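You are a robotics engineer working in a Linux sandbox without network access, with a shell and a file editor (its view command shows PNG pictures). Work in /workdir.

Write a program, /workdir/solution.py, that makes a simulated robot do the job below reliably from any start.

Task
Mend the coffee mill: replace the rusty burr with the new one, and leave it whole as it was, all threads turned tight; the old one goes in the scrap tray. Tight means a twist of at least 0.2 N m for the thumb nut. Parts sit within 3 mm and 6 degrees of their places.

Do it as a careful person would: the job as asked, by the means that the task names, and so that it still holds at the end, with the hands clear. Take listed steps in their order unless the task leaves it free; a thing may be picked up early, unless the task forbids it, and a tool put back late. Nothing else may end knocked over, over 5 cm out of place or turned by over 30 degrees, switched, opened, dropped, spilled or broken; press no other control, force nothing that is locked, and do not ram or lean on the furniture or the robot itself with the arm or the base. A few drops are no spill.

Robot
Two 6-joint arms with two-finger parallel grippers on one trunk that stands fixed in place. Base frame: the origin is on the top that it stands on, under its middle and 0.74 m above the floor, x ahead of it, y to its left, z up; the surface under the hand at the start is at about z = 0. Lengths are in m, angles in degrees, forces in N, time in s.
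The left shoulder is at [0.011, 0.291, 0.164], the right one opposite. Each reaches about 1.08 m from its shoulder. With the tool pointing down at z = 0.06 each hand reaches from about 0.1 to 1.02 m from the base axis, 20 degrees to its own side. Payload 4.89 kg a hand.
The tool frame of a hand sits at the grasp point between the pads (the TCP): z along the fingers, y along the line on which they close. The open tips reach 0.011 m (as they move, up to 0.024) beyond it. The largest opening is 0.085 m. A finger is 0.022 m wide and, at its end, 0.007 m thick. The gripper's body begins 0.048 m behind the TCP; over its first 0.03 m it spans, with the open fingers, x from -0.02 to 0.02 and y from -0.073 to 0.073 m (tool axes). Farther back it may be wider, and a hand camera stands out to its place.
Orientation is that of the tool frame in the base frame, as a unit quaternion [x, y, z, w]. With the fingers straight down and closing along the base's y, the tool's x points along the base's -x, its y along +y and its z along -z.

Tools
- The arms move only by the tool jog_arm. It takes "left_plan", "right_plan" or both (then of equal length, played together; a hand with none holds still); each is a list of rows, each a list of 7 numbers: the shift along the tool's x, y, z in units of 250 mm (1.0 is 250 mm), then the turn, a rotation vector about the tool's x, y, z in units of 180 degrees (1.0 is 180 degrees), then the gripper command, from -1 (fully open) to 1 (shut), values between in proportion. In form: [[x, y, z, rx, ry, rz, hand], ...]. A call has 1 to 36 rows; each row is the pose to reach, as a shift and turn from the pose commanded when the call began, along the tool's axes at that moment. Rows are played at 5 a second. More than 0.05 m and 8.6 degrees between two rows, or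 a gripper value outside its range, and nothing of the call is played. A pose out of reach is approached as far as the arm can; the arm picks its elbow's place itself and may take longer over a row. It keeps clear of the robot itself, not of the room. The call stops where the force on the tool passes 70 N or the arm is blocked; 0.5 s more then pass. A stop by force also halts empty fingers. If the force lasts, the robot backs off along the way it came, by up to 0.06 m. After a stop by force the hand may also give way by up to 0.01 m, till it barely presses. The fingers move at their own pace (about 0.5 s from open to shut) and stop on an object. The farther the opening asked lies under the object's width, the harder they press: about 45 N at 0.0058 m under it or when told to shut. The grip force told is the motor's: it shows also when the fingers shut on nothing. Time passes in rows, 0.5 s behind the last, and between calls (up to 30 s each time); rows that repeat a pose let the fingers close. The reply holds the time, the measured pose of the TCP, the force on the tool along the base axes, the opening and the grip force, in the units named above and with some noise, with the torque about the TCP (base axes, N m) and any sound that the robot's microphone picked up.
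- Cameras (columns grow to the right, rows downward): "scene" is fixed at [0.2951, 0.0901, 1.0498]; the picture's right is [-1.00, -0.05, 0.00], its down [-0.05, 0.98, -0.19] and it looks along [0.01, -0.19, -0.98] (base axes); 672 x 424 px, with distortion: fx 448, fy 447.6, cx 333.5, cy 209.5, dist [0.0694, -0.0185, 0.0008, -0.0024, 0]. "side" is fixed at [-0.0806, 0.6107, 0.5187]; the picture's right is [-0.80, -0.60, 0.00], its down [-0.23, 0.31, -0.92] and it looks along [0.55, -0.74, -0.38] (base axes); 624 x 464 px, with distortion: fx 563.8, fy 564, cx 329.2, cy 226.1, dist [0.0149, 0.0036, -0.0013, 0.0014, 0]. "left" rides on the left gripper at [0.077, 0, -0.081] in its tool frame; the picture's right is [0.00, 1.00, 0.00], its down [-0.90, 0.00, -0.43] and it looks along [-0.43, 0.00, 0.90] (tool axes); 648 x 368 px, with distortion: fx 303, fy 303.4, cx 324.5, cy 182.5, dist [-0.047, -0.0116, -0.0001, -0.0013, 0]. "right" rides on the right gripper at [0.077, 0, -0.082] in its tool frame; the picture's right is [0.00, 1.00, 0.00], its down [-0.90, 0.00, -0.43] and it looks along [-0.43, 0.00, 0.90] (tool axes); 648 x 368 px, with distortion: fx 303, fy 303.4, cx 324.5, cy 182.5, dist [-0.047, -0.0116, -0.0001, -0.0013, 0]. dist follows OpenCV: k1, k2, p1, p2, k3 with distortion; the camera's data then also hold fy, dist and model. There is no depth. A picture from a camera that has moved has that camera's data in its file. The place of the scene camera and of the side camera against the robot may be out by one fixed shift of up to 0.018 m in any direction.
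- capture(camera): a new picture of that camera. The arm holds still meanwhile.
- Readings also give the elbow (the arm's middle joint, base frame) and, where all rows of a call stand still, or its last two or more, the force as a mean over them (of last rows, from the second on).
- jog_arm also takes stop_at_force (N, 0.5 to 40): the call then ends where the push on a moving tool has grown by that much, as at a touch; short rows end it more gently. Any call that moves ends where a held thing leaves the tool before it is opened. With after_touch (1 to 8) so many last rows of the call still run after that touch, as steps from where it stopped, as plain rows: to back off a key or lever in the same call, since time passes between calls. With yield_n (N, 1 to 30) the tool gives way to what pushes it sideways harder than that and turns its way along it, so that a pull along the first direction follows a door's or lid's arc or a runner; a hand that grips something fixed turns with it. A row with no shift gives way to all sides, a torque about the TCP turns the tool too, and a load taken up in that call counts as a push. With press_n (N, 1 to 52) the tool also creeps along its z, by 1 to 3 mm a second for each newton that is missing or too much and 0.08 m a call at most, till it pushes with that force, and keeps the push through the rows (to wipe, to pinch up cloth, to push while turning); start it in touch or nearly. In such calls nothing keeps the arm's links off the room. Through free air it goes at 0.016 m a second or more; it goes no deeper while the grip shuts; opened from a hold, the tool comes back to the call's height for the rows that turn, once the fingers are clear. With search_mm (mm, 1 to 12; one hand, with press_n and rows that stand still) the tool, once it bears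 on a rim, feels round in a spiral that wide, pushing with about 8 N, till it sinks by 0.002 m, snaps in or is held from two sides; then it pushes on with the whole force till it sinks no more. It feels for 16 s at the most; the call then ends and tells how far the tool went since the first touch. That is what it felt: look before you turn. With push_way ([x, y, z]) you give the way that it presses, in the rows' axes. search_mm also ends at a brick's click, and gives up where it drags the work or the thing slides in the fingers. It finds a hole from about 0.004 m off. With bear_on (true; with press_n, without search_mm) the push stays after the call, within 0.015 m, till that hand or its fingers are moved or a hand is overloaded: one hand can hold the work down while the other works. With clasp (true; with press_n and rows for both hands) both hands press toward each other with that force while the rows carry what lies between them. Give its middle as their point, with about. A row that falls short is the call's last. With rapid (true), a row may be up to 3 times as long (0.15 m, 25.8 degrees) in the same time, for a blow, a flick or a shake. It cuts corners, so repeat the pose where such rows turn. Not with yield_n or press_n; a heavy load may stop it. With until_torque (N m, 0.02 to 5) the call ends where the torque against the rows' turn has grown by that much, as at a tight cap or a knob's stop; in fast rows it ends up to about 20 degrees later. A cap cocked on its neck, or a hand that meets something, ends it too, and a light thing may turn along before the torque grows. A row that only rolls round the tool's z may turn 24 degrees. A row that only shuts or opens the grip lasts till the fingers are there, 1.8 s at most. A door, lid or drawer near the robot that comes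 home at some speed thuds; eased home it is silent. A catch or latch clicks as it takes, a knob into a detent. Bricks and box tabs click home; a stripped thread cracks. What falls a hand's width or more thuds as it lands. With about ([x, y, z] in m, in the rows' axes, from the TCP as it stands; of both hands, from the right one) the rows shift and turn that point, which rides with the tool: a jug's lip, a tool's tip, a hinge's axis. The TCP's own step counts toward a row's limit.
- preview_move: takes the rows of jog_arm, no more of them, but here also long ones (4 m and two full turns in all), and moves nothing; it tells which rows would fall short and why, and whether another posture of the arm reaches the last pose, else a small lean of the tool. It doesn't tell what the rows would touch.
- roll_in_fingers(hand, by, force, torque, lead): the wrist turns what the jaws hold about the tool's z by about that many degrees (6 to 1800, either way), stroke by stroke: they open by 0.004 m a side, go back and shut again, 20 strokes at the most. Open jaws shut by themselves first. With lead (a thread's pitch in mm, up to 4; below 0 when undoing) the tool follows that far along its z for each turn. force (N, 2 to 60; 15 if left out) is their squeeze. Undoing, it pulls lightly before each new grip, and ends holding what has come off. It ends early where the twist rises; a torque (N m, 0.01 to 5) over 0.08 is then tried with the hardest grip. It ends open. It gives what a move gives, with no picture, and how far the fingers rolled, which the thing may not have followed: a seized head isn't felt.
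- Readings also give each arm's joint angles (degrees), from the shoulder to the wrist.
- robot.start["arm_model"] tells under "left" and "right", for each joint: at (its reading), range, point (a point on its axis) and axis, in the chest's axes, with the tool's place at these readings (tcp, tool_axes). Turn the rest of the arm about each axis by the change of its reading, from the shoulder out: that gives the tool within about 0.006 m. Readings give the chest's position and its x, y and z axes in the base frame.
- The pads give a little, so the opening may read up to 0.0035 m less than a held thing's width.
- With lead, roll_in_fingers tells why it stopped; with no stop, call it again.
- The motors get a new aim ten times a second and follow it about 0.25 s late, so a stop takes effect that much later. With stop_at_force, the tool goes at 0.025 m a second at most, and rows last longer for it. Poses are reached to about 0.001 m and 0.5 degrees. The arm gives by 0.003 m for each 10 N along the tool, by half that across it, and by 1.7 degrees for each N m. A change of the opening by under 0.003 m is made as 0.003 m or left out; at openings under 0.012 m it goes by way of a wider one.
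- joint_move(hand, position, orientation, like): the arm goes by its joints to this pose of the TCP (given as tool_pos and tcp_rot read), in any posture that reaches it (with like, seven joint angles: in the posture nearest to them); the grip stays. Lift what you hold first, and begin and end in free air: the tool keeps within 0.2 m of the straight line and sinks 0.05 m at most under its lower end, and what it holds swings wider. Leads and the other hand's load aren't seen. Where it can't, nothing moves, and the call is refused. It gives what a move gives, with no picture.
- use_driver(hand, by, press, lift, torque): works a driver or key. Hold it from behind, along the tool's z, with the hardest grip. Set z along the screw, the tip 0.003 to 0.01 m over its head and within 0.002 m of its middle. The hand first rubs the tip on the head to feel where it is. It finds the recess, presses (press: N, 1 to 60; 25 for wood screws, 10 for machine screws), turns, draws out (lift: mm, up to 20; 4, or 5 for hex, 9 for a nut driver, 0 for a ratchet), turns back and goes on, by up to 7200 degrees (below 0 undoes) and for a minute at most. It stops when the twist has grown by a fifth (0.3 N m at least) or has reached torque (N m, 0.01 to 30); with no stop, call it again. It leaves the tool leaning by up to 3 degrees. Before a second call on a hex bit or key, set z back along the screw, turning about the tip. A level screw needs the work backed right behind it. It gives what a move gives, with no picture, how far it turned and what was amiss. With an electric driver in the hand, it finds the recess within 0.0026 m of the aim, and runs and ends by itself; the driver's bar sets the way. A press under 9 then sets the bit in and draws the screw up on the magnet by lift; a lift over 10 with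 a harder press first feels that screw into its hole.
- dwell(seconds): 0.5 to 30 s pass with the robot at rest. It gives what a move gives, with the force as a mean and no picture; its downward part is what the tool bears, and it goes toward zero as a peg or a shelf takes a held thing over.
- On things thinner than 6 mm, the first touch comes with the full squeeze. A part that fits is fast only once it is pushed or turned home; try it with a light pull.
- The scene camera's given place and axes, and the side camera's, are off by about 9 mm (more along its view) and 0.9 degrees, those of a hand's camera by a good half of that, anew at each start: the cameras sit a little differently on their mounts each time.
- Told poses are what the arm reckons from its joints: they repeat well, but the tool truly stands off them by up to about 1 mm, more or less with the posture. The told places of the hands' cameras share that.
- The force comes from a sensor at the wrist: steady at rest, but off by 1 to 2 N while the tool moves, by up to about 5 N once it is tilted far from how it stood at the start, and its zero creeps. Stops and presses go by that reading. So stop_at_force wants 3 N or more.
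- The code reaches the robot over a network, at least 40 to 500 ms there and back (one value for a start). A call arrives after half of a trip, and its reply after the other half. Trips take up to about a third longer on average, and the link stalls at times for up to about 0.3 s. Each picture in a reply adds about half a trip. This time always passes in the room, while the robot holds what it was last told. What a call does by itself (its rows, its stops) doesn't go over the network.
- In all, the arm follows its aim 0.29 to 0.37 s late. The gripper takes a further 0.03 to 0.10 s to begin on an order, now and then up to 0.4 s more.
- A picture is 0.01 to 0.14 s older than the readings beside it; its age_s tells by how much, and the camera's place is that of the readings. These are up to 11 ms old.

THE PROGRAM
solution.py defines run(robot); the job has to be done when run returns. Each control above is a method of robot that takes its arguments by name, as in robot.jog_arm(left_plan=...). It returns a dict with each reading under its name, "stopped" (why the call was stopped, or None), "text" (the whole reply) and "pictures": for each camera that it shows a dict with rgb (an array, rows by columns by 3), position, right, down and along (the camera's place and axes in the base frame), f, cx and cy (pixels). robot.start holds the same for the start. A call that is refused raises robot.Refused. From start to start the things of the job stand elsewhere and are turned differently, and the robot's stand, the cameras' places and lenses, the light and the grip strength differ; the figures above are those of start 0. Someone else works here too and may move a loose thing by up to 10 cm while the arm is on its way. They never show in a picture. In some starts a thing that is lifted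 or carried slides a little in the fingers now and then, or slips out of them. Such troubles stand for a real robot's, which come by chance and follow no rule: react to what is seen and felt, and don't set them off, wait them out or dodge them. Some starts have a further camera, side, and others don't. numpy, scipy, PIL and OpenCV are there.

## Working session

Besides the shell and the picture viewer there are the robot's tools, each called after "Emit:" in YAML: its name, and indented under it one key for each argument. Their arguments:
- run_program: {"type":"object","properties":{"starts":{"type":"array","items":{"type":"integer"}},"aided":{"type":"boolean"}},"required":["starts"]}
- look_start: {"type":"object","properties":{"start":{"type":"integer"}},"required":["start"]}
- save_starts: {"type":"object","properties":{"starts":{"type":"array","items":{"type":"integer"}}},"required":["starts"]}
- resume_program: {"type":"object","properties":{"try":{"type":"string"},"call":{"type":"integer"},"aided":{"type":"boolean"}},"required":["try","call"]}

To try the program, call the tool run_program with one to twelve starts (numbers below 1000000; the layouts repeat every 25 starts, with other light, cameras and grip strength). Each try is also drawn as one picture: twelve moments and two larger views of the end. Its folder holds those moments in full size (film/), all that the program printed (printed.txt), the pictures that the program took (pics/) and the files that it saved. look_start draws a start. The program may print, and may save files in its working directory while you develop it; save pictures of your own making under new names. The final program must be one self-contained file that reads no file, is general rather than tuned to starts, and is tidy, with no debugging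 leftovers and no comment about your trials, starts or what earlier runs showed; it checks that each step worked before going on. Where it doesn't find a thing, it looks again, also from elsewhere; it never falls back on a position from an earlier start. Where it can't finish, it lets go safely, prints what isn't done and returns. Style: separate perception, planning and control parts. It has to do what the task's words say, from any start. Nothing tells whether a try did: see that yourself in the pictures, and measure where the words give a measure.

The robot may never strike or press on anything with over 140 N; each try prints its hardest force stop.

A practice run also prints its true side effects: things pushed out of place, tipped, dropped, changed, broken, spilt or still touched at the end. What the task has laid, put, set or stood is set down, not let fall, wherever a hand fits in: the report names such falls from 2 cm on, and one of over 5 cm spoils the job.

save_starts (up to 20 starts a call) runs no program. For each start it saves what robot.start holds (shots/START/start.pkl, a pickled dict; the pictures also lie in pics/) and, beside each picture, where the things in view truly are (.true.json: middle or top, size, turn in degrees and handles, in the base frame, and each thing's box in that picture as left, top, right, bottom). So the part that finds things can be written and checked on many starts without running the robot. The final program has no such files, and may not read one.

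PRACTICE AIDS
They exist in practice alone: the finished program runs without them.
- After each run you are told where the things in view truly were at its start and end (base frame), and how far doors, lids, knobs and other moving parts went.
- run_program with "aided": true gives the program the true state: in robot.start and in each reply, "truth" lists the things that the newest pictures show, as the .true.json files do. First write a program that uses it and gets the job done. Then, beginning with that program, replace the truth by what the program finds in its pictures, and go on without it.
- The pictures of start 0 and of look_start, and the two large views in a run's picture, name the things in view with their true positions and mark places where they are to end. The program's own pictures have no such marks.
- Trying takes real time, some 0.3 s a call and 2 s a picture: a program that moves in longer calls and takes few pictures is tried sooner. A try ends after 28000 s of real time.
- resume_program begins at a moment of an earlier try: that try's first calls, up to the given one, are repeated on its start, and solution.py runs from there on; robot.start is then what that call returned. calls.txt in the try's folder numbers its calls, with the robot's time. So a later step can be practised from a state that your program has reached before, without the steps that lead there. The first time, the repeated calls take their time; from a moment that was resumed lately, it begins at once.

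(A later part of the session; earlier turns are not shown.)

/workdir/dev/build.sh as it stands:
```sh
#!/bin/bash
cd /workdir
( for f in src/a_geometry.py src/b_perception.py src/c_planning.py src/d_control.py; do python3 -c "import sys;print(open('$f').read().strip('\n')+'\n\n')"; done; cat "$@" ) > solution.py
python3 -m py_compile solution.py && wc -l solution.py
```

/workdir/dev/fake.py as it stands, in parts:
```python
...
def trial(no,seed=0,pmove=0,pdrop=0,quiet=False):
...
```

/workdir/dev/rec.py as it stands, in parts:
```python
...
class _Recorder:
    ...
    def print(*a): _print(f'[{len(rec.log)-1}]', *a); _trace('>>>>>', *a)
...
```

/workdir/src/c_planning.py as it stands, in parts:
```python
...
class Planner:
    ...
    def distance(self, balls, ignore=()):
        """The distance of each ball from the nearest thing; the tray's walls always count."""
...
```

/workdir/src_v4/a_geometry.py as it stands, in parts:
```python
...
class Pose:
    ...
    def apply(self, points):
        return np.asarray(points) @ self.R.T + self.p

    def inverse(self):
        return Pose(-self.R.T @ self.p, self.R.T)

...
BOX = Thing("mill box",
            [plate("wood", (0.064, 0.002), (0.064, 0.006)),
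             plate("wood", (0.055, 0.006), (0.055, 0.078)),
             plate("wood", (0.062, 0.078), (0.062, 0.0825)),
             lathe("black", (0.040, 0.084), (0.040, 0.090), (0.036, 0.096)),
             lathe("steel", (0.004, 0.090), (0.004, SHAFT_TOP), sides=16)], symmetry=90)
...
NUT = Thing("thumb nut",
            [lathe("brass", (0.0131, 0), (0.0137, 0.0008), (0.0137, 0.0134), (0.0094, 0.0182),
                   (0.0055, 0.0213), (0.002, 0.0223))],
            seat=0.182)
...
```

```bash
cd /workdir && dev/build.sh src/e_job.py; grep "do_up_nut\|find crank" runs/038_start606/trace.txt | sed 's/do_up_nut\///; s/screw_nut_home\///' | cut -c1-190 | tail -42; for r in runs/028_* runs/032_* runs/039_*; do echo -n "$r: "; grep "tighten_nut/roll" $r/trace.txt | grep -o "Tz [-0-9.]*" | cut -c4- | tr '\n' ' '; grep "tighten_nut/roll" $r/trace.txt | tail -1 | grep -o " g [0-9.]*"; done
```

```text
2142 solution.py
171 start_nut/fetch/free_and_take/take/pick/set_opening t 463.5 l [0.3192, 0.001, 0.0255] F [-0.4, 0.5, -0.2] Tz 0.01 w 0.0272 g 38.2 q6 -77.4
172 start_nut/fetch/free_and_take/take/pick/take_up/slide t 465.2 l [0.3194, 0.0013, 0.0856] F [-0.1, 0.3, -0.7] Tz -0.01 w 0.0272 g 38.3 q6 -77.4
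173 start_nut capture
174 start_nut/bring_over_shaft/carry_to/carry_over/go_to_best t 468.5 l [0.2918, -0.1379, 0.2427] F [-1.4, 1.7, 0.0] Tz -0.02 w 0.0272 g 38.5 q6 -49.7
175 start_nut/bring_over_shaft/confirm/spot capture
176 start_nut/roll t 471.7 l [0.2918, -0.1379, 0.243] F [-0.5, 0.4, -0.5] Tz 0.0 w 0.0272 g 38.5 q6 165.7
177 start_nut/slide t 473.4 l [0.2923, -0.1415, 0.2275] F [-0.7, 0.8, 0.3] Tz 0.01 w 0.0272 g 38.7 q6 166.4
178 start_nut/slide t 475.6 l [0.2922, -0.1415, 0.2177] F [-0.9, 0.8, 1.2] Tz 0.02 w 0.0272 g 38.4 q6 166.4 stopped in row 7 (left hand): the force on the tool changed by as much as was aske
179 start_nut/feel_for_hole t 483.2 l [0.2912, -0.1387, 0.2152] F [-1.0, 0.8, 1.2] Tz 0.02 w 0.026 g 35.7 q6 166.5 the left tool went since the first touch: [-0.0012, 0.0027, -0.0029] stoppe
180 start_nut/roll t 487.3 l [0.2904, -0.1388, 0.214] F [-5.4, 0.2, 3.4] Tz 0.02 w 0.026 g 35.2 q6 -165.6
181 start_nut/nut_is_free/slide t 489.4 l [0.2904, -0.1387, 0.214] F [-1.3, 0.1, 0.4] Tz -0.02 w 0.026 g 35.0 q6 -165.8 stopped in row 5 (left hand): the force on the tool changed by as much
182 start_nut/nut_is_free/slide t 490.5 l [0.2904, -0.1387, 0.214] F [-5.3, -0.7, 1.1] Tz -0.03 w 0.026 g 35.0 q6 -165.3
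183 start_nut/let_go/set_opening t 492.2 l [0.2904, -0.1387, 0.2139] F [-0.7, 0.2, 1.1] Tz -0.01 w 0.0464 g 0.0 q6 -165.2
184 run_nut_down/stroke/roll t 496.5 l [0.2933, -0.1392, 0.2134] F [-1.5, 0.3, 0.4] Tz 0.01 w 0.0384 g 0.1 q6 166.1
185 run_nut_down/stroke/roll t 500.9 l [0.2915, -0.1381, 0.2124] F [-5.2, 4.3, 1.9] Tz 0.04 w 0.026 g 11.1 q6 -166.3
186 run_nut_down/stroke/roll t 506.1 l [0.2931, -0.1381, 0.212] F [-0.7, 1.1, 0.1] Tz -0.01 w 0.0384 g 0.0 q6 165.9
187 run_nut_down/stroke/roll t 510.9 l [0.291, -0.1369, 0.2113] F [-5.1, 5.8, 3.0] Tz 0.03 w 0.026 g 7.7 q6 -165.8
188 run_nut_down/stroke/roll t 515.7 l [0.2929, -0.1375, 0.2108] F [-0.4, 0.5, 0.3] Tz 0.01 w 0.0376 g 0.0 q6 166.0
189 run_nut_down/stroke/roll t 520.0 l [0.2915, -0.1361, 0.2102] F [-4.3, 4.8, 3.5] Tz 0.02 w 0.026 g 10.9 q6 -166.1
190 run_nut_down/stroke/roll t 525.7 l [0.2931, -0.1363, 0.2095] F [-0.4, 0.2, 0.3] Tz -0.01 w 0.0384 g 0.2 q6 165.6
191 run_nut_down/stroke/roll t 530.8 l [0.2917, -0.1354, 0.2092] F [-5.6, 5.0, 3.6] Tz 0.02 w 0.026 g 8.4 q6 -165.8
192 run_nut_down/stroke/roll t 535.6 l [0.2929, -0.1358, 0.2086] F [-0.5, 0.3, 0.9] Tz -0.01 w 0.0376 g 0.1 q6 166.2
193 run_nut_down/stroke/roll t 540.2 l [0.2918, -0.1345, 0.2081] F [-4.3, 6.0, 2.2] Tz 0.02 w 0.026 g 10.5 q6 -166.2
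194 run_nut_down/stroke/roll t 545.0 l [0.2932, -0.1347, 0.2072] F [-1.5, 0.2, 0.8] Tz 0.0 w 0.0384 g 0.2 q6 166.1
195 run_nut_down/stroke/roll t 549.4 l [0.2923, -0.1331, 0.2064] F [1.1, 5.2, -0.4] Tz -0.18 w 0.026 g 10.4 q6 -112.0 stopped in row 15 (left hand): the torque grew by the amount asked; the 
196 tighten_nut/roll t 552.1 l [0.2917, -0.1345, 0.208] F [-0.6, 0.0, 0.4] Tz -0.01 w 0.0384 g 0.0 q6 0.3
197 tighten_nut/stand_still t 553.5 l [0.2916, -0.1344, 0.208] F [-0.5, 0.1, 0.4] Tz -0.01 w 0.0384 g 0.1 q6 0.1
198 tighten_nut/set_opening t 554.8 l [0.2926, -0.1336, 0.2082] F [2.5, 3.1, 0.9] Tz 0.0 w 0.028 g 38.4 q6 0.3
199 tighten_nut/roll t 555.9 l [0.2925, -0.1337, 0.2081] F [0.6, 3.8, 0.9] Tz 0.2 w 0.028 g 38.9 q6 -3.2
200 tighten_nut/roll t 557.0 l [0.2925, -0.1338, 0.2081] F [1.0, 3.8, 0.5] Tz 0.25 w 0.028 g 38.6 q6 -6.9
201 tighten_nut/roll t 558.0 l [0.2924, -0.1339, 0.2081] F [1.3, 3.3, 0.6] Tz 0.3 w 0.028 g 38.2 q6 -11.0
202 tighten_nut/roll t 559.2 l [0.2923, -0.1346, 0.208] F [2.3, 1.9, 0.3] Tz 0.21 w 0.028 g 38.9 q6 -15.1
203 tighten_nut/roll t 560.3 l [0.2921, -0.1346, 0.208] F [0.7, 2.7, 0.2] Tz 0.17 w 0.0276 g 39.0 q6 -19.0
204 tighten_nut/roll t 561.4 l [0.2921, -0.1347, 0.208] F [0.6, 2.3, 0.3] Tz 0.06 w 0.0272 g 38.7 q6 -23.4
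205 tighten_nut/roll t 562.5 l [0.2919, -0.1346, 0.208] F [1.5, -0.6, 1.0] Tz -0.1 w 0.0268 g 38.5 q6 -27.6
206 tighten_nut/roll t 563.5 l [0.2919, -0.1346, 0.2081] F [-1.9, 0.3, 0.6] Tz 0.1 w 0.026 g 39.0 q6 -31.3
207 tighten_nut/roll t 564.6 l [0.2918, -0.1346, 0.2081] F [-2.6, 0.5, 1.0] Tz 0.35 w 0.026 g 38.8 q6 -34.7
208 tighten_nut/roll t 565.7 l [0.2917, -0.1344, 0.2081] F [-2.1, 0.8, 0.6] Tz 0.43 w 0.026 g 38.3 q6 -38.8
209 leave_nut/set_opening t 567.0 l [0.2917, -0.1344, 0.2081] F [-1.3, 1.0, 0.5] Tz -0.01 w 0.046 g 0.0 q6 -39.4
210 leave_nut/slide t 568.7 l [0.2911, -0.1346, 0.2578] F [-0.6, 0.8, -0.5] Tz -0.02 w 0.046 g 0.0 q6 -39.3
211 confirm/spot capture
      find crank True u0.00 [0.2919, -0.1342, 0.0] y-33.6 t0.0 0.3s
runs/028_start400: 0.0 0.32 0.38  g 34.8
runs/028_start401: -0.01 0.29 0.34 0.25 0.19 0.1 0.02 -0.09 0.04 0.39  g 45.2
runs/028_start402: 0.0 0.17 0.11 0.04 -0.07 0.17 0.22 0.26 0.33 0.4  g 34.8
runs/028_start404: 0.01 0.16 0.07 -0.03 -0.17 0.3 0.43  g 43.3
runs/028_start405: -0.03 0.28 0.37  g 41.6
runs/028_start406: -0.02 0.02 0.01 0.04 0.06 0.1 0.13 0.17 0.21 0.28 0.35  g 38.2
runs/028_start407: 0.0 0.04 -0.02 0.05 0.3 0.39  g 37.7
runs/028_start409: 0.0 0.19 0.1 0.01 -0.01 0.33 0.39  g 42.7
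runs/028_start411: 0.03 -0.1 0.27 0.34 0.4  g 40.6
runs/028_start414: -0.02 -0.06 0.14 0.28 0.34  g 34.9
runs/028_start416: -0.01 0.33 0.37  g 36.3
runs/028_start419: 0.01 0.28 0.36 0.3 0.28 0.19 0.13 0.03 -0.1 0.31 0.49  g 40.5
runs/032_start604: 0.0 0.3 0.36 0.45  g 35.0
runs/032_start606: -0.01 0.01 0.05 0.07 0.1 0.15 0.17 0.24 0.28 0.29 0.42  g 39.0
runs/032_start616: 0.0 0.05 -0.03 -0.18 0.27 0.38  g 45.0
runs/039_start606: -0.01 0.39  g 39.1
```

```bash
cd /workdir && (timeout 500 python3 dev/fake.py "0 3 6 9 12 16" "1 2" 0.05 0.004 q 2>&1 | tail -16 | cut -c1-220); dev/build.sh src/e_job.py && cp solution.py final_v5.py && rm -rf src_v5 && cp -r src src_v5 && md5sum solution.py && awk 'length>100' solution.py | wc -l && grep -n "print(\|open(\|truth" solution.py
```

```text
Traceback (most recent call last):
  File "/workdir/dev/fake.py", line 175, in <module>
    a=sys.argv[1:]; nos=eval(a[0]); res=[trial(n,sd+100*n,float(a[2]) if len(a)>2 else 0,float(a[3]) if len(a)>3 else 0,len(a)>4) for sd in eval(a[1] if len(a)>1 else '[0]') for n in nos]
                        ~~~~^^^^^^
  File "<string>", line 1
    0 3 6 9 12 16
      ^
SyntaxError: invalid syntax
2142 solution.py
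51c5f9e0877fb45a2b31fd693afab47e  solution.py
0
1513:                print(f"Trying again: {setback}.")
2138:        print("The mill is mended.")
2140:        print(f"Stopped: {trouble}. Not done: {'; '.join(step[0] for step in steps)}.")
```

```bash
cd /workdir && timeout 560 python3 dev/fake.py "[0,3,6,9,12,16]" "[1,2]" 0.05 0.004 q 2>&1 | tail -16 | cut -c1-220; md5sum solution.py
```

```text
16 1602 FAIL no grip reaches the thumb nut @attempt/do_up_nut/start_nut/fetch/free_and_take/take calls 141 pics 55 rows 1264 9s least (0.0123, 'scrap_old_burr/leave/let_go') ['move hopper [0.22 0.02]', '~the hopper did n
11 of 12
51c5f9e0877fb45a2b31fd693afab47e  solution.py
```

```bash
cd /workdir && timeout 300 python3 dev/fake.py "[16]" "[2]" 0.05 0.004 2>&1 | tail -5 | cut -c1-1500; sed -n 40,84p dev/fake.py | cut -c1-200; sed -n 136,176p dev/fake.py | cut -c1-220
```

```text
16 1602 FAIL no grip reaches the thumb nut @attempt/do_up_nut/start_nut/fetch/free_and_take/take calls 141 pics 55 rows 1264 10s least (0.0123, 'scrap_old_burr/leave/let_go') ['move hopper [0.22 0.02]', '~the hopper did not show where it was expected.', 'move hopper [0.16 0.07]', '~the hopper has moved.', 'move mill box [ 0.3  -0.15]', 'move mill box [ 0.24 -0.07]', 'move scrap tray [0.23 0.17]', 'Stopped: no grip reaches the thumb nut. Not done: turn the thumb nut t']
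0 of 1
    if thing is CRANK:
        tilt=rng.choice((0,74,102,165)) if mode is None else mode
        R=turn(y=-15.)@turn(x=180+rng.uniform(-4,4)) if tilt==165 else turn(x=float(tilt*rng.choice((-1,1))))
    R=turn(z=rng.uniform(0,360))@R
    return thing.resting(R,thing.corners.mean(0))
class Fake:
    class Refused(Exception): pass
    def __init__(s,no,seed,pmove,pdrop):
        s.start=pickle.load(open(f'/workdir/shots/{no}/start.pkl','rb')); s.rng=np.random.default_rng(seed); s.pmove,s.pdrop=pmove,pdrop
        T=start_truth(no); s.true={t:standing(*T[t].p[:2],T[t].yaw) for t in (BOX,NEW_BURR,TRAY,LEAFLET)}
        for t in STACK: s.true[t]=s.true[BOX].raised(t.seat)
        s.stack=list(STACK); s.pose={k:toolpose(s.start,k) for k in ('left','right')}; s.w=0.085; s.held=s.hold=None; s.aim=None
        s.kin={k:Kinematics(s.start,k) for k in s.pose}; s.mount=s.pose['left'].inverse()@camera_pose(s.start['pictures']['left'])
        s.calls=s.rows=s.pics=0; s.drag=1; s.twist=0; s.events=[]; s.threaded=True; s.least=(1,'')
    def company(s,t): return [BOX,*s.stack] if t is BOX or t in s.stack else [t]
    def free(s,poses,room=0.01):
        for t,P in poses.items():
            pts=P.apply(np.vstack([so.points for so in t.solids]))
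            if pts[:,0].min()<0.03 or any(np.linalg.norm(pts[:,:2]-k.base[:2],axis=1).min()<0.1 for k in s.kin.values()) or np.linalg.norm(pts[:,:2],axis=1).min()<0.08: return False
            for u,Q in s.true.items():
                if u not in poses and min(so.distance(Q.inverse().apply(pts)).min() for so in u.solids)<room: return False
        return True
    def capture(s,camera):
        s.pics+=1
        if s.aim and s.rng.random()<s.pmove:
            t=s.aim[0] if not s.held else s.rng.choice([BOX,TRAY])
            if t in s.true and s.pose['left'].p[2]-(s.true[t].p[2] if not s.held else 0.17)>0.06 and s.true[t].tilt<1 and not (t is OLD_BURR and t not in s.stack):
                for _ in range(20):
                    a=s.rng.uniform(0,6.28); d=s.rng.uniform(0.04,0.1)
                    P=moved({u:s.true[u] for u in s.company(t)},d*np.cos(a),d*np.sin(a),0,s.rng.uniform(-25,25))
                    if s.free(P,0.015): s.true.update(P); s.events.append(f'move {s.company(t)[0].name} {np.round(P[t].p[:2],2)}'); break
        c=s.pose[camera]@s.mount
        return {'pictures':{camera:dict(s.start['pictures'][camera],position=c.p,right=c.R[:,0],down=c.R[:,1],along=c.R[:,2])}}
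    def support(s,P):
        t=s.held
        if gap(P,s.true[BOX])<0.004 and P.tilt<6: return t.seat+(THREAD_LENGTH if t is NUT else 0)
        return TRAY_FLOOR if gap(P,s.true[TRAY])<0.05 else 0.
    def jog_arm(s,left_plan=None,right_plan=None,**o):
        side='left' if left_plan else 'right'; plan=np.array(left_plan or right_plan); P0=s.pose[side]; stopped=None; s.calls+=1
        assert 1<=len(plan)<=36
        prev=Pose()
        for r in plan:
            st=Pose(r[:3]*0.25,turn(*(r[3:6]*180))); d=prev.inverse()@st; rv=rotation_vector(d.R); prev=st
            if np.linalg.norm(d.p)>0.05 or np.linalg.norm(rv)>(24 if np.linalg.norm(rv[:2])<0.01 else 8.6): raise s.Refused(f'row too long {d.p} {rv}')
        path=[]
            if stopped: break
        if side=='left':
            J,links=s.kin[side].solve(path)
            if s.kin[side].slack(J).min()<-0.5: s.events.append('!!LIMIT '+where())
            pl=s.job.planner; keep=pl.world; pl.world=s.true
            _,links,gr,tips=pl.body(side,path,s.w); ign=s.company(s.aim[0])+[s.aim[0]] if s.aim else []
            if s.held: ign=ign+[BOX,*s.stack,TRAY]
            d=min(pl.distance(links[:,5:]).min(),pl.distance(gr,ign).min(),pl.distance(tips,ign+[TRAY]*(OLD_BURR in ign)).min()+0.002,(gr[...,2]-gr[...,3]).min()); pl.world=keep
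            if d<s.least[0]: s.least=(round(float(d),4),where())
        r={'stopped':stopped,'text':'','time':0}
        for k,P in s.pose.items():
            r.update({k+'_tool_pos':P.p+s.rng.normal(0,0.0003,3),k+'_tcp_rot':Rotation.from_matrix(P.R).as_quat(),k+'_gripper_width':s.w if k=='left' else 0.085,k+'_wrist_force':[0,0,0],k+'_ft_torque':[0,0,s.twist],k+'_j
        return r
def where(): return '/'.join(f.name for f in traceback.extract_stack() if 'e_job' in f.filename and f.name not in('attempt','run'))
_ri=Worker.__init__
def _init(self,robot): _ri(self,robot); robot.job=self
Worker.__init__=_init
_at=Worker.attempt
def _attempt(self,*a):
    try: return _at(self,*a)
    except Trouble as e:
        F.failure=e; F.where='/'.join(f.name for f in traceback.extract_tb(e.__traceback__) if 'src' in f.filename)
        if HALT: raise SystemError
        raise
Worker.attempt=_attempt
HALT=False
def trial(no,seed=0,pmove=0,pdrop=0,quiet=False):
    global F,print
    F=Fake(no,seed,pmove,pdrop); F.failure=None; t=time.time()
    print=lambda *a: F.events.append(' '.join(a).replace('Trying again: ','~')[:70])
    try: run(F)
    except SystemError: pass
    finally: print=_print
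    ok=F.failure is None and F.stack==[NEW_BURR,HOPPER,COVER,CRANK,NUT]
    bad=not ok or any('!!' in e for e in F.events) or F.least[0]<0.001
    if bad or not quiet:
        print(no,seed,'OK' if ok else f'FAIL {F.failure} @{getattr(F,"where","")}','calls',F.calls,'pics',F.pics,'rows',F.rows,f'{time.time()-t:.0f}s','least',F.least, [e for e in F.events if bad or not e.startswith(('~'
    return ok
if __name__=='__main__':
    a=sys.argv[1:]; nos=eval(a[0]); res=[trial(n,sd+100*n,float(a[2]) if len(a)>2 else 0,float(a[3]) if len(a)>3 else 0,len(a)>4) for sd in eval(a[1] if len(a)>1 else '[0]') for n in nos]
    print(sum(res),'of',len(res))
```

```bash
cd /workdir && cat > /tmp/q.py <<'E'
__name__='x'
exec(open('/workdir/dev/fake.py').read())
HALT=True
trial(16,1602,0.05,0.004,True)
for t,P in F.true.items(): print(t.name,np.round(P.p,3),round(P.yaw))
pts=F.true[NUT].apply(NUT.corners)
print('gap to box',min(so.distance(F.true[BOX].inverse().apply(pts)).min() for so in BOX.solids), F.true[BOX].inverse().apply(F.true[NUT].p))
E
python3 /tmp/q.py | cut -c1-200; sed -n '/^def ease/,$p' src/c_planning.py
```

```text
16 1602 FAIL no grip reaches the thumb nut @attempt/do_up_nut/start_nut/fetch/free_and_take/take calls 141 pics 55 rows 1264 9s least (0.0123, 'scrap_old_burr/leave/let_go') ['move hopper [0.22 0.02]'
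mill box [ 0.24  -0.068  0.   ] -140
scrap tray [0.225 0.166 0.   ] -97
leaflet [ 0.594 -0.194  0.   ] -4
thumb nut [ 0.23 -0.06  0.  ] 100
rusty burr [0.31  0.129 0.004] 75
new burr [ 0.241 -0.068  0.09 ] 85
hopper [ 0.241 -0.066  0.09 ] -140
cover [ 0.239 -0.068  0.135] -140
crank [ 0.239 -0.068  0.168] -135
gap to box -0.016299999999999995 [ 0.0024 -0.0125  0.    ]
def ease(pose, grip):
    """How well the hand fits over the table with this grip on a part in this pose, from 0 to 1."""
    tool = pose @ grip.tool
    camera_up, skew, fingers_up = np.degrees(np.arcsin(np.clip(tool.R[2], -1, 1)))
    if fingers_up > -10 or camera_up < -55 or abs(skew) > 40:
        return 0.0
    body, tips = ((tool.apply(balls[:, :3])[:, 2] - balls[:, 3]).min()
                  for balls in (gripper_balls(grip.opening), finger_balls(grip.opening)))
    slant = ramp(fingers_up, -10, -50) * ramp(camera_up, -55, -15) * ramp(abs(skew), 40, 0)
    return slant * ramp(body, 0.004, 0.012) * ramp(tips, -0.0015, 0.002)


def rightings(thing, pose, grips):
    """The grips that bring a part nearer to standing, each with what it gains."""
    safe, on_side = TILTS[thing]
    gains = {tilt: 1 - 0.4 * tilt / safe for tilt in range(0, safe + 1, 10)}
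    if pose.tilt > on_side + 25:
        gains[on_side] = 0.3
    options = []
    for grip in grips:
        axis = grip.tool.R[:, 1] if thing.is_round else unit(KNOB.p)
        rests = [(thing.resting(turn(*(s * tilt * axis))).raised(0.005 * (tilt > safe)), gain)
                 for tilt, gain in gains.items() for s in (-1, 1)]
        merits = [gain * ease(rest, grip) for rest, gain in rests]
        rest = rests[np.argmax(merits)][0]
        options.append((max(merits) * ease(pose, grip), replace(grip, rest=rest, play=0.15)))
    return options


def makeshift_moves(thing, pose):
    """Kinds of grip on a part that right it or at least move it, with their gains."""
    def shifts(grips, play):
        rest = thing.resting(pose.R)
        return [(0.01 * ease(rest, grip), replace(grip, rest=rest, play=play)) for grip in grips]

    kinds = []
    for grips in MAKESHIFT_GRIPS[thing]:
        grips = [grip for grip in grips if ease(pose, grip)]
        kinds.append(rightings(thing, pose, grips) + shifts(grips, 0.15))
    if thing in LUMPS:
        width, middle = LUMPS[thing], Pose(PATCHES[thing][1], pose.R.T)
        grips = pinches(-0.007, width, width + 0.014, range(-40, 41, 20), frame=middle)
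        kinds.append(shifts(going_round(thing, grips), 0.35))
    kinds = [[option for option in kind if option[0]] for kind in kinds]
    return [kind for kind in kinds if kind]


def is_on_mill(pose):
    return pose.p[2] > BOX_TOP - 0.01


class Planner:
    """Chooses poses and routes that keep an arm and its load clear of everything known."""

    GOOD, LEAST = 0.025, 0.004
    HOVER = 0.06
    BACK_OFF = Pose(-HOVER * UP)
    EASY_REACH = 0.48

    def __init__(self, start, world, hands):
        self.world, self.hands = world, hands
        self.arms = {hand.side: Kinematics(start, hand.side) for hand in hands}
        self.bad_spots, self.failed_grips = [], []

    def body(self, side, poses, opening):
        """Per pose: the joint angles and the balls of the links, the gripper and the fingers."""
        p, R = np.array([a.p for a in poses]), np.array([a.R for a in poses])

        def placed(balls):
            result = np.repeat(balls[None], len(poses), axis=0)
            result[..., :3] = balls[:, :3] @ R.transpose(0, 2, 1) + p[:, None]
            return result

        return (*self.arms[side].solve(poses), placed(gripper_balls(opening)),
                placed(finger_balls(opening)))

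    def robot_balls(self, hand):
        """The mast and the other arm."""
        other = next(h for h in self.hands if h is not hand)
        parts = self.body(other.side, [other.pose], other.opening)[1:]
        balls = np.vstack([MAST] + [part[0] for part in parts])
        return balls[np.isfinite(balls).all(axis=1)]

    def distance(self, balls, ignore=()):
        """The distance of each ball from the nearest thing; the tray's walls always count."""
        nearest = np.full(balls.shape[:-1], 0.2)
        for thing, pose in self.world.items():
            if thing in ignore and thing is not TRAY:
                continue
            local = pose.inverse().apply(balls[..., :3])
            near = np.all((local > thing.corners.min(0) - 0.15)
                          & (local < thing.corners.max(0) + 0.15), axis=-1)
            for solid in TRAY_WALLS if thing in ignore else thing.solids:
                away = solid.distance(local[near]) - balls[near][:, 3]
                nearest[near] = np.minimum(nearest[near], away)
        return nearest

    def far_limit(self):
        """How far ahead the room is known to be free: the leaflet stands before the wall."""
        if LEAFLET not in self.world:
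            return np.inf
        return self.world[LEAFLET].apply(LEAFLET.corners)[:, 0].max() + 0.03

    def check(self, hand, poses, opening, touching=()):
        """Clearance and joint angles at each pose.

        Naming things in touching means close work: the hand and its load may come up to
        those things and to the table, and the fingers need little room elsewhere.
        """
        def apart(a, b):
            between = np.linalg.norm(a[:, :, None, :3] - b[:, None, :, :3], axis=-1)
            return (between - a[:, :, None, 3] - b[:, None, :, 3]).min(axis=(1, 2))

        def over_table(balls):
            return (balls[..., 2] - balls[..., 3]).min(axis=1)

        joints, links, gripper, tips = self.body(hand.side, poses, opening)
        moving = np.concatenate([links[:, 5:], gripper], axis=1)
        off_table = np.sign(over_table(tips) + 0.0015)
        if hand.load:
            points = np.array([(pose @ hand.hold).apply(hand.load.corners[::3]) for pose in poses])
            tips = np.concatenate([tips, np.insert(points, 3, 0.001, axis=-1)], axis=1)
        robot, at_tips = self.robot_balls(hand)[None], self.distance(tips, touching).min(axis=1)
        rooms = [self.distance(links[:, 5:]).min(axis=1),
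                 self.distance(gripper, touching).min(axis=1),
                 4 * at_tips + 0.006 if touching else at_tips,
                 off_table if touching else over_table(tips),
                 over_table(moving),
                 apart(np.concatenate([moving, tips[:, ::5]], axis=1), robot) - 0.008,
                 apart(moving[:, 31:], links[:, :18]) - 0.008,
                 apart(gripper, links[:, 22:33]),
                 (self.far_limit() - moving[..., 0] - moving[..., 3]).min(axis=1)]
        room = np.nan_to_num(np.min(rooms, axis=0), nan=-1.0)
        return np.where(self.arms[hand.side].slack(joints) > 1.0, room, -1.0), joints

    def rate(self, hand, poses, opening, touching=(), lift=0.0):
        """How well each pose can be taken and left straight upward: 1 at best, 0 if not at all."""
        room, slack = np.full(len(poses), np.inf), np.full(len(poses), np.inf)
        for height in np.linspace(0, lift, 1 + int(np.ceil(lift / 0.061))):
            there, joints = self.check(hand, [a.raised(height) for a in poses], opening, touching)
            room = np.minimum(room, there)
            slack = np.minimum(slack, self.arms[hand.side].slack(joints))
        return ramp(room, self.LEAST, 0.035) * ramp(slack, 0, 25)

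    def choose(self, hand, poses, merits, opening):
        """The index of the best pose that has a clear way to it, and that way."""
        joints = self.arms[hand.side].solve([hand.pose, *poses])[0]
        travel = np.nan_to_num(np.abs(joints[1:] - joints[0])).max(axis=1)
        merits = merits * (1 - travel / 800)
        for _ in range(10):
            best = int(np.argmax(merits))
            if merits[best] <= 0:
                break
            path = self.route(hand, poses[best], opening)
            if path:
                return best, path
            alike = np.nan_to_num(np.abs(joints[1:] - joints[best + 1])).max(axis=1) < 25
            merits = merits * np.where(alike, 0.3, 1.0)
            merits[best] = 0
        raise NoWay(f"the {hand.side} arm has no clear way")

    def route(self, hand, goal, opening):
        """The first roomy way to goal, else the roomiest that is clear; or None."""
        start, best, best_room = hand.pose, None, -1.0
        ends = self.check(hand, [start, goal], opening)[0]
        for path in self.ways(start, goal, self.arms[hand.side].base):
            joints = self.arms[hand.side].solve([start] + path)[0]
            if not np.all(np.abs(np.diff(joints, axis=0)) < 60):
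                continue
            room = self.check(hand, path, opening)[0]
            for end, end_room in zip((start, goal), ends):
                near = [np.linalg.norm(a.p - end.p) < 0.06 or gap(a, end) < 0.01 for a in path]
                if -0.01 < end_room < self.GOOD:
                    room[np.array(near) & (room >= end_room - 0.001)] = self.GOOD
            if room.min() >= self.GOOD:
                return path
            if room.min() > best_room:
                best, best_room = path, room.min()
        return best if best_room >= self.LEAST else None

    def ways(self, start, goal, base):
        """Ways to goal: straight, then over the things, then also drawn toward an easy reach."""
        def eased(pose, pull):
            out = (pose.apply(-Kinematics.HAND * UP) - base) * [1, 1, 0]
            return pose.shifted(pull * (self.EASY_REACH * unit(out) - out))

        windings, lowest = (0, 1, -1), max(start.p[2], goal.p[2])
        heights = [lowest] + [z for z in (0.22, 0.27, 0.33, 0.41) if z > lowest + 0.02]
        detours = ((0.0, 0.0), (0.5, 0.0), (0.0, 0.08), (0.5, 0.16), (1.0, 0.08))
        for winding in windings:
            yield line(start, goal, winding=winding)
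        for (pull, bow), height, winding in itertools.product(detours, heights, windings):
            a, b = start.raised(height - start.p[2]), goal.raised(height - goal.p[2])
            across = [a] + line(a, b, 0.025 if pull or bow else 0.04, winding)
            ahead = bow * np.sin(np.linspace(0, np.pi, len(across)))
            stations = [start, *(eased(pose, pull).shifted((x, 0, 0))
                                 for pose, x in zip(across, ahead)), goal]
            yield [pose for u, v in zip(stations, stations[1:]) for pose in line(u, v, 0.041)
                   if not (np.allclose(u.p, v.p) and np.allclose(u.R, v.R))] or [goal]

    def free_spots(self, hand, thing):
        """Poses on the table for a part, best first: roomy, near the mill and within easy reach."""
        feet = [pose.apply(t.corners)[:, :2] for t, pose in self.world.items()]
        feet += [arm.base[None, :2] for arm in self.arms.values()]
        table = cv2.convexHull(np.vstack(feet).astype(np.float32))
        mill, base = self.world[BOX], self.arms[hand.side].base
        yaws = (0,) if thing.is_round else range(0, 360, 45)
        spots = [standing(x, y, yaw) for x in np.arange(0.14, 0.57, 0.03)
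                 for y in np.arange(-0.36, 0.37, 0.03) for yaw in yaws
                 if cv2.pointPolygonTest(table, (x, y), True) > 0
                 and all(gap(standing(x, y), bad) > 0.1 for bad in self.bad_spots)]

        def room_at(points, ignore):
            return self.distance(np.insert(points, 3, 0.0, axis=-1), ignore).min(axis=1)

        points = np.array([spot.apply(thing.corners[::5]) for spot in spots])
        room = room_at(points, [thing])
        on_mill = [t for t, pose in self.world.items() if gap(pose, mill) < 0.01]
        tracks = np.array([np.linspace(mill.p, spot.p, 8) for spot in spots])
        reach = np.array([np.linalg.norm((spot.p - base)[:2]) for spot in spots])
        cost = (np.array([gap(spot, mill) for spot in spots]) + 6 * np.maximum(0.06 - room, 0)
                + 0.1 * ramp(room_at(tracks, [thing, *on_mill]), 0.05, 0.0)
                + 4 * np.maximum(np.abs(reach - self.EASY_REACH) - 0.12, 0)
                + 2 * np.maximum(0.16 - points[..., 0].min(axis=1), 0))
        if NEW_BURR in self.world and NEW_BURR not in (thing, *on_mill):
            cost += [3 * max(0.2 - gap(spot, self.world[NEW_BURR]), 0) for spot in spots]
        return [spots[i] for i in np.argsort(cost) if room[i] > 0.02]

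    def parking(self, hand, thing, grip, liking=1.0):
        """Poses in which a part can be set down from a grip and taken up again, with merits.

        liking says how welcome each proper grip is for taking it up again.
        """
        spots = self.free_spots(hand, thing)[:30 if thing.is_round else 200]
        if not spots:
            raise NoWay(f"there is no room for the {thing.name}")
        turns = range(0, 360, 20) if thing.is_round else (-grip.rest.yaw,)
        places = [spot @ standing(0, 0, yaw) @ grip.rest for spot in spots for yaw in turns]

        def rate(held, offset=Pose(), lift=self.HOVER):
            poses = [place @ held.tool @ offset for place in places]
            return self.rate(hand, poses, held.opening, [thing], lift)

        merits = rate(grip) * np.repeat(np.linspace(1.0, 0.7, len(spots)), len(turns))
        if grip in GRIPS[thing]:
            return places, merits
        if grip.rest.tilt > TILTS[thing][0] + 1:
            moves = sum(makeshift_moves(thing, thing.resting(grip.rest.R)), [])
            moves.sort(key=lambda move: -move[0])
            next_time = np.max([gain / moves[0][0] * rate(move) for gain, move in moves[:6]], 0)
        else:
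            next_time = np.repeat([np.max(liking * self.rate_grips(hand, thing, spot))
                                   for spot in spots], len(turns))
        return places, merits * rate(grip, self.BACK_OFF, 0.0) * (0.03 + next_time)

    def rate_grips(self, hand, thing, pose, grips=None):
        """How well each grip, by default each proper one, lifts a part clear from this pose."""
        grips = grips or GRIPS[thing]
        poses = [pose @ grip.tool for grip in grips]
        lift = max(SHAFT_TOP + 0.022 - pose.p[2], 0.05) if is_on_mill(pose) else self.HOVER
        touching = [thing] + [t for t, place in self.world.items()
                              if gap(place, pose) < (0.09 if t is TRAY else 0.005)]
        merits = self.rate(hand, poses, grips[0].opening, touching, lift)
        for bad in self.failed_grips:
            alike = [gap(a, bad) < 0.02 and np.sum(a.R * bad.R) > 2.5 for a in poses]
            merits *= np.where(alike, 0.2, 1.0)
        return merits

    def makeshift_grip(self, hand, thing):
        """The grip that best brings a part toward standing within easy reach; or None."""
        pose, options = self.world[thing], []
        for kind in makeshift_moves(thing, pose):
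            gains, grips = zip(*kind)
            options += zip(gains * self.rate_grips(hand, thing, pose, grips), grips)
        grips = [grip for merit, grip in sorted(options, key=lambda option: -option[0]) if merit]
        for grip in grips[:6] + grips[6::max(1, len(grips) // 12)]:
            hover = pose @ grip.tool @ self.BACK_OFF
            if self.route(hand, hover, grip.opening) and self.parking(hand, thing, grip)[1].any():
                return grip
        return None

    def elbow_room(self, thing):
        """How far a part is from the nearest other thing."""
        points = self.world[thing].apply(thing.corners)
        return self.distance(np.insert(points, 3, 0.0, axis=-1), [thing]).min()

    def viewpoints(self, hand, point, heights, eyes, sought):
        """Poses whose camera has a clear view of a point from beside the eyes, and their merits."""
        poses = []
        for height, yaw in itertools.product(heights, range(0, 360, 20)):
            R = turn(z=yaw) @ hand.pose.R if hand.load else tool_axes(yaw)
            camera = Pose(height * UP, R) @ hand.mount
            aim = camera.p + camera.R[:, 2] * (point[2] - camera.p[2]) / camera.R[2, 2]
            poses.append(Pose(height * UP + point - aim, R))
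        places = np.array([(pose @ hand.mount).p for pose in poses])
        merits = self.rate(hand, poses, hand.opening if hand.load else MAX_OPENING)
        merits *= ramp(places[:, 2], 0.7, 0.2)
        for eye in eyes:
            parallax = np.linalg.norm(unit(places - point) - unit(eye - point), axis=1)
            merits *= ramp(parallax, 0, 0.65)
        for thing, pose in self.world.items():
            back = pose.inverse()
            for solid in thing.solids if thing not in sought else ():
                entry = solid.entry(back.apply(point + 0.03 * UP), back.apply(places), 0.0)
                merits *= np.where(entry > 1, 1.0, 0.3)
        return poses, merits
```

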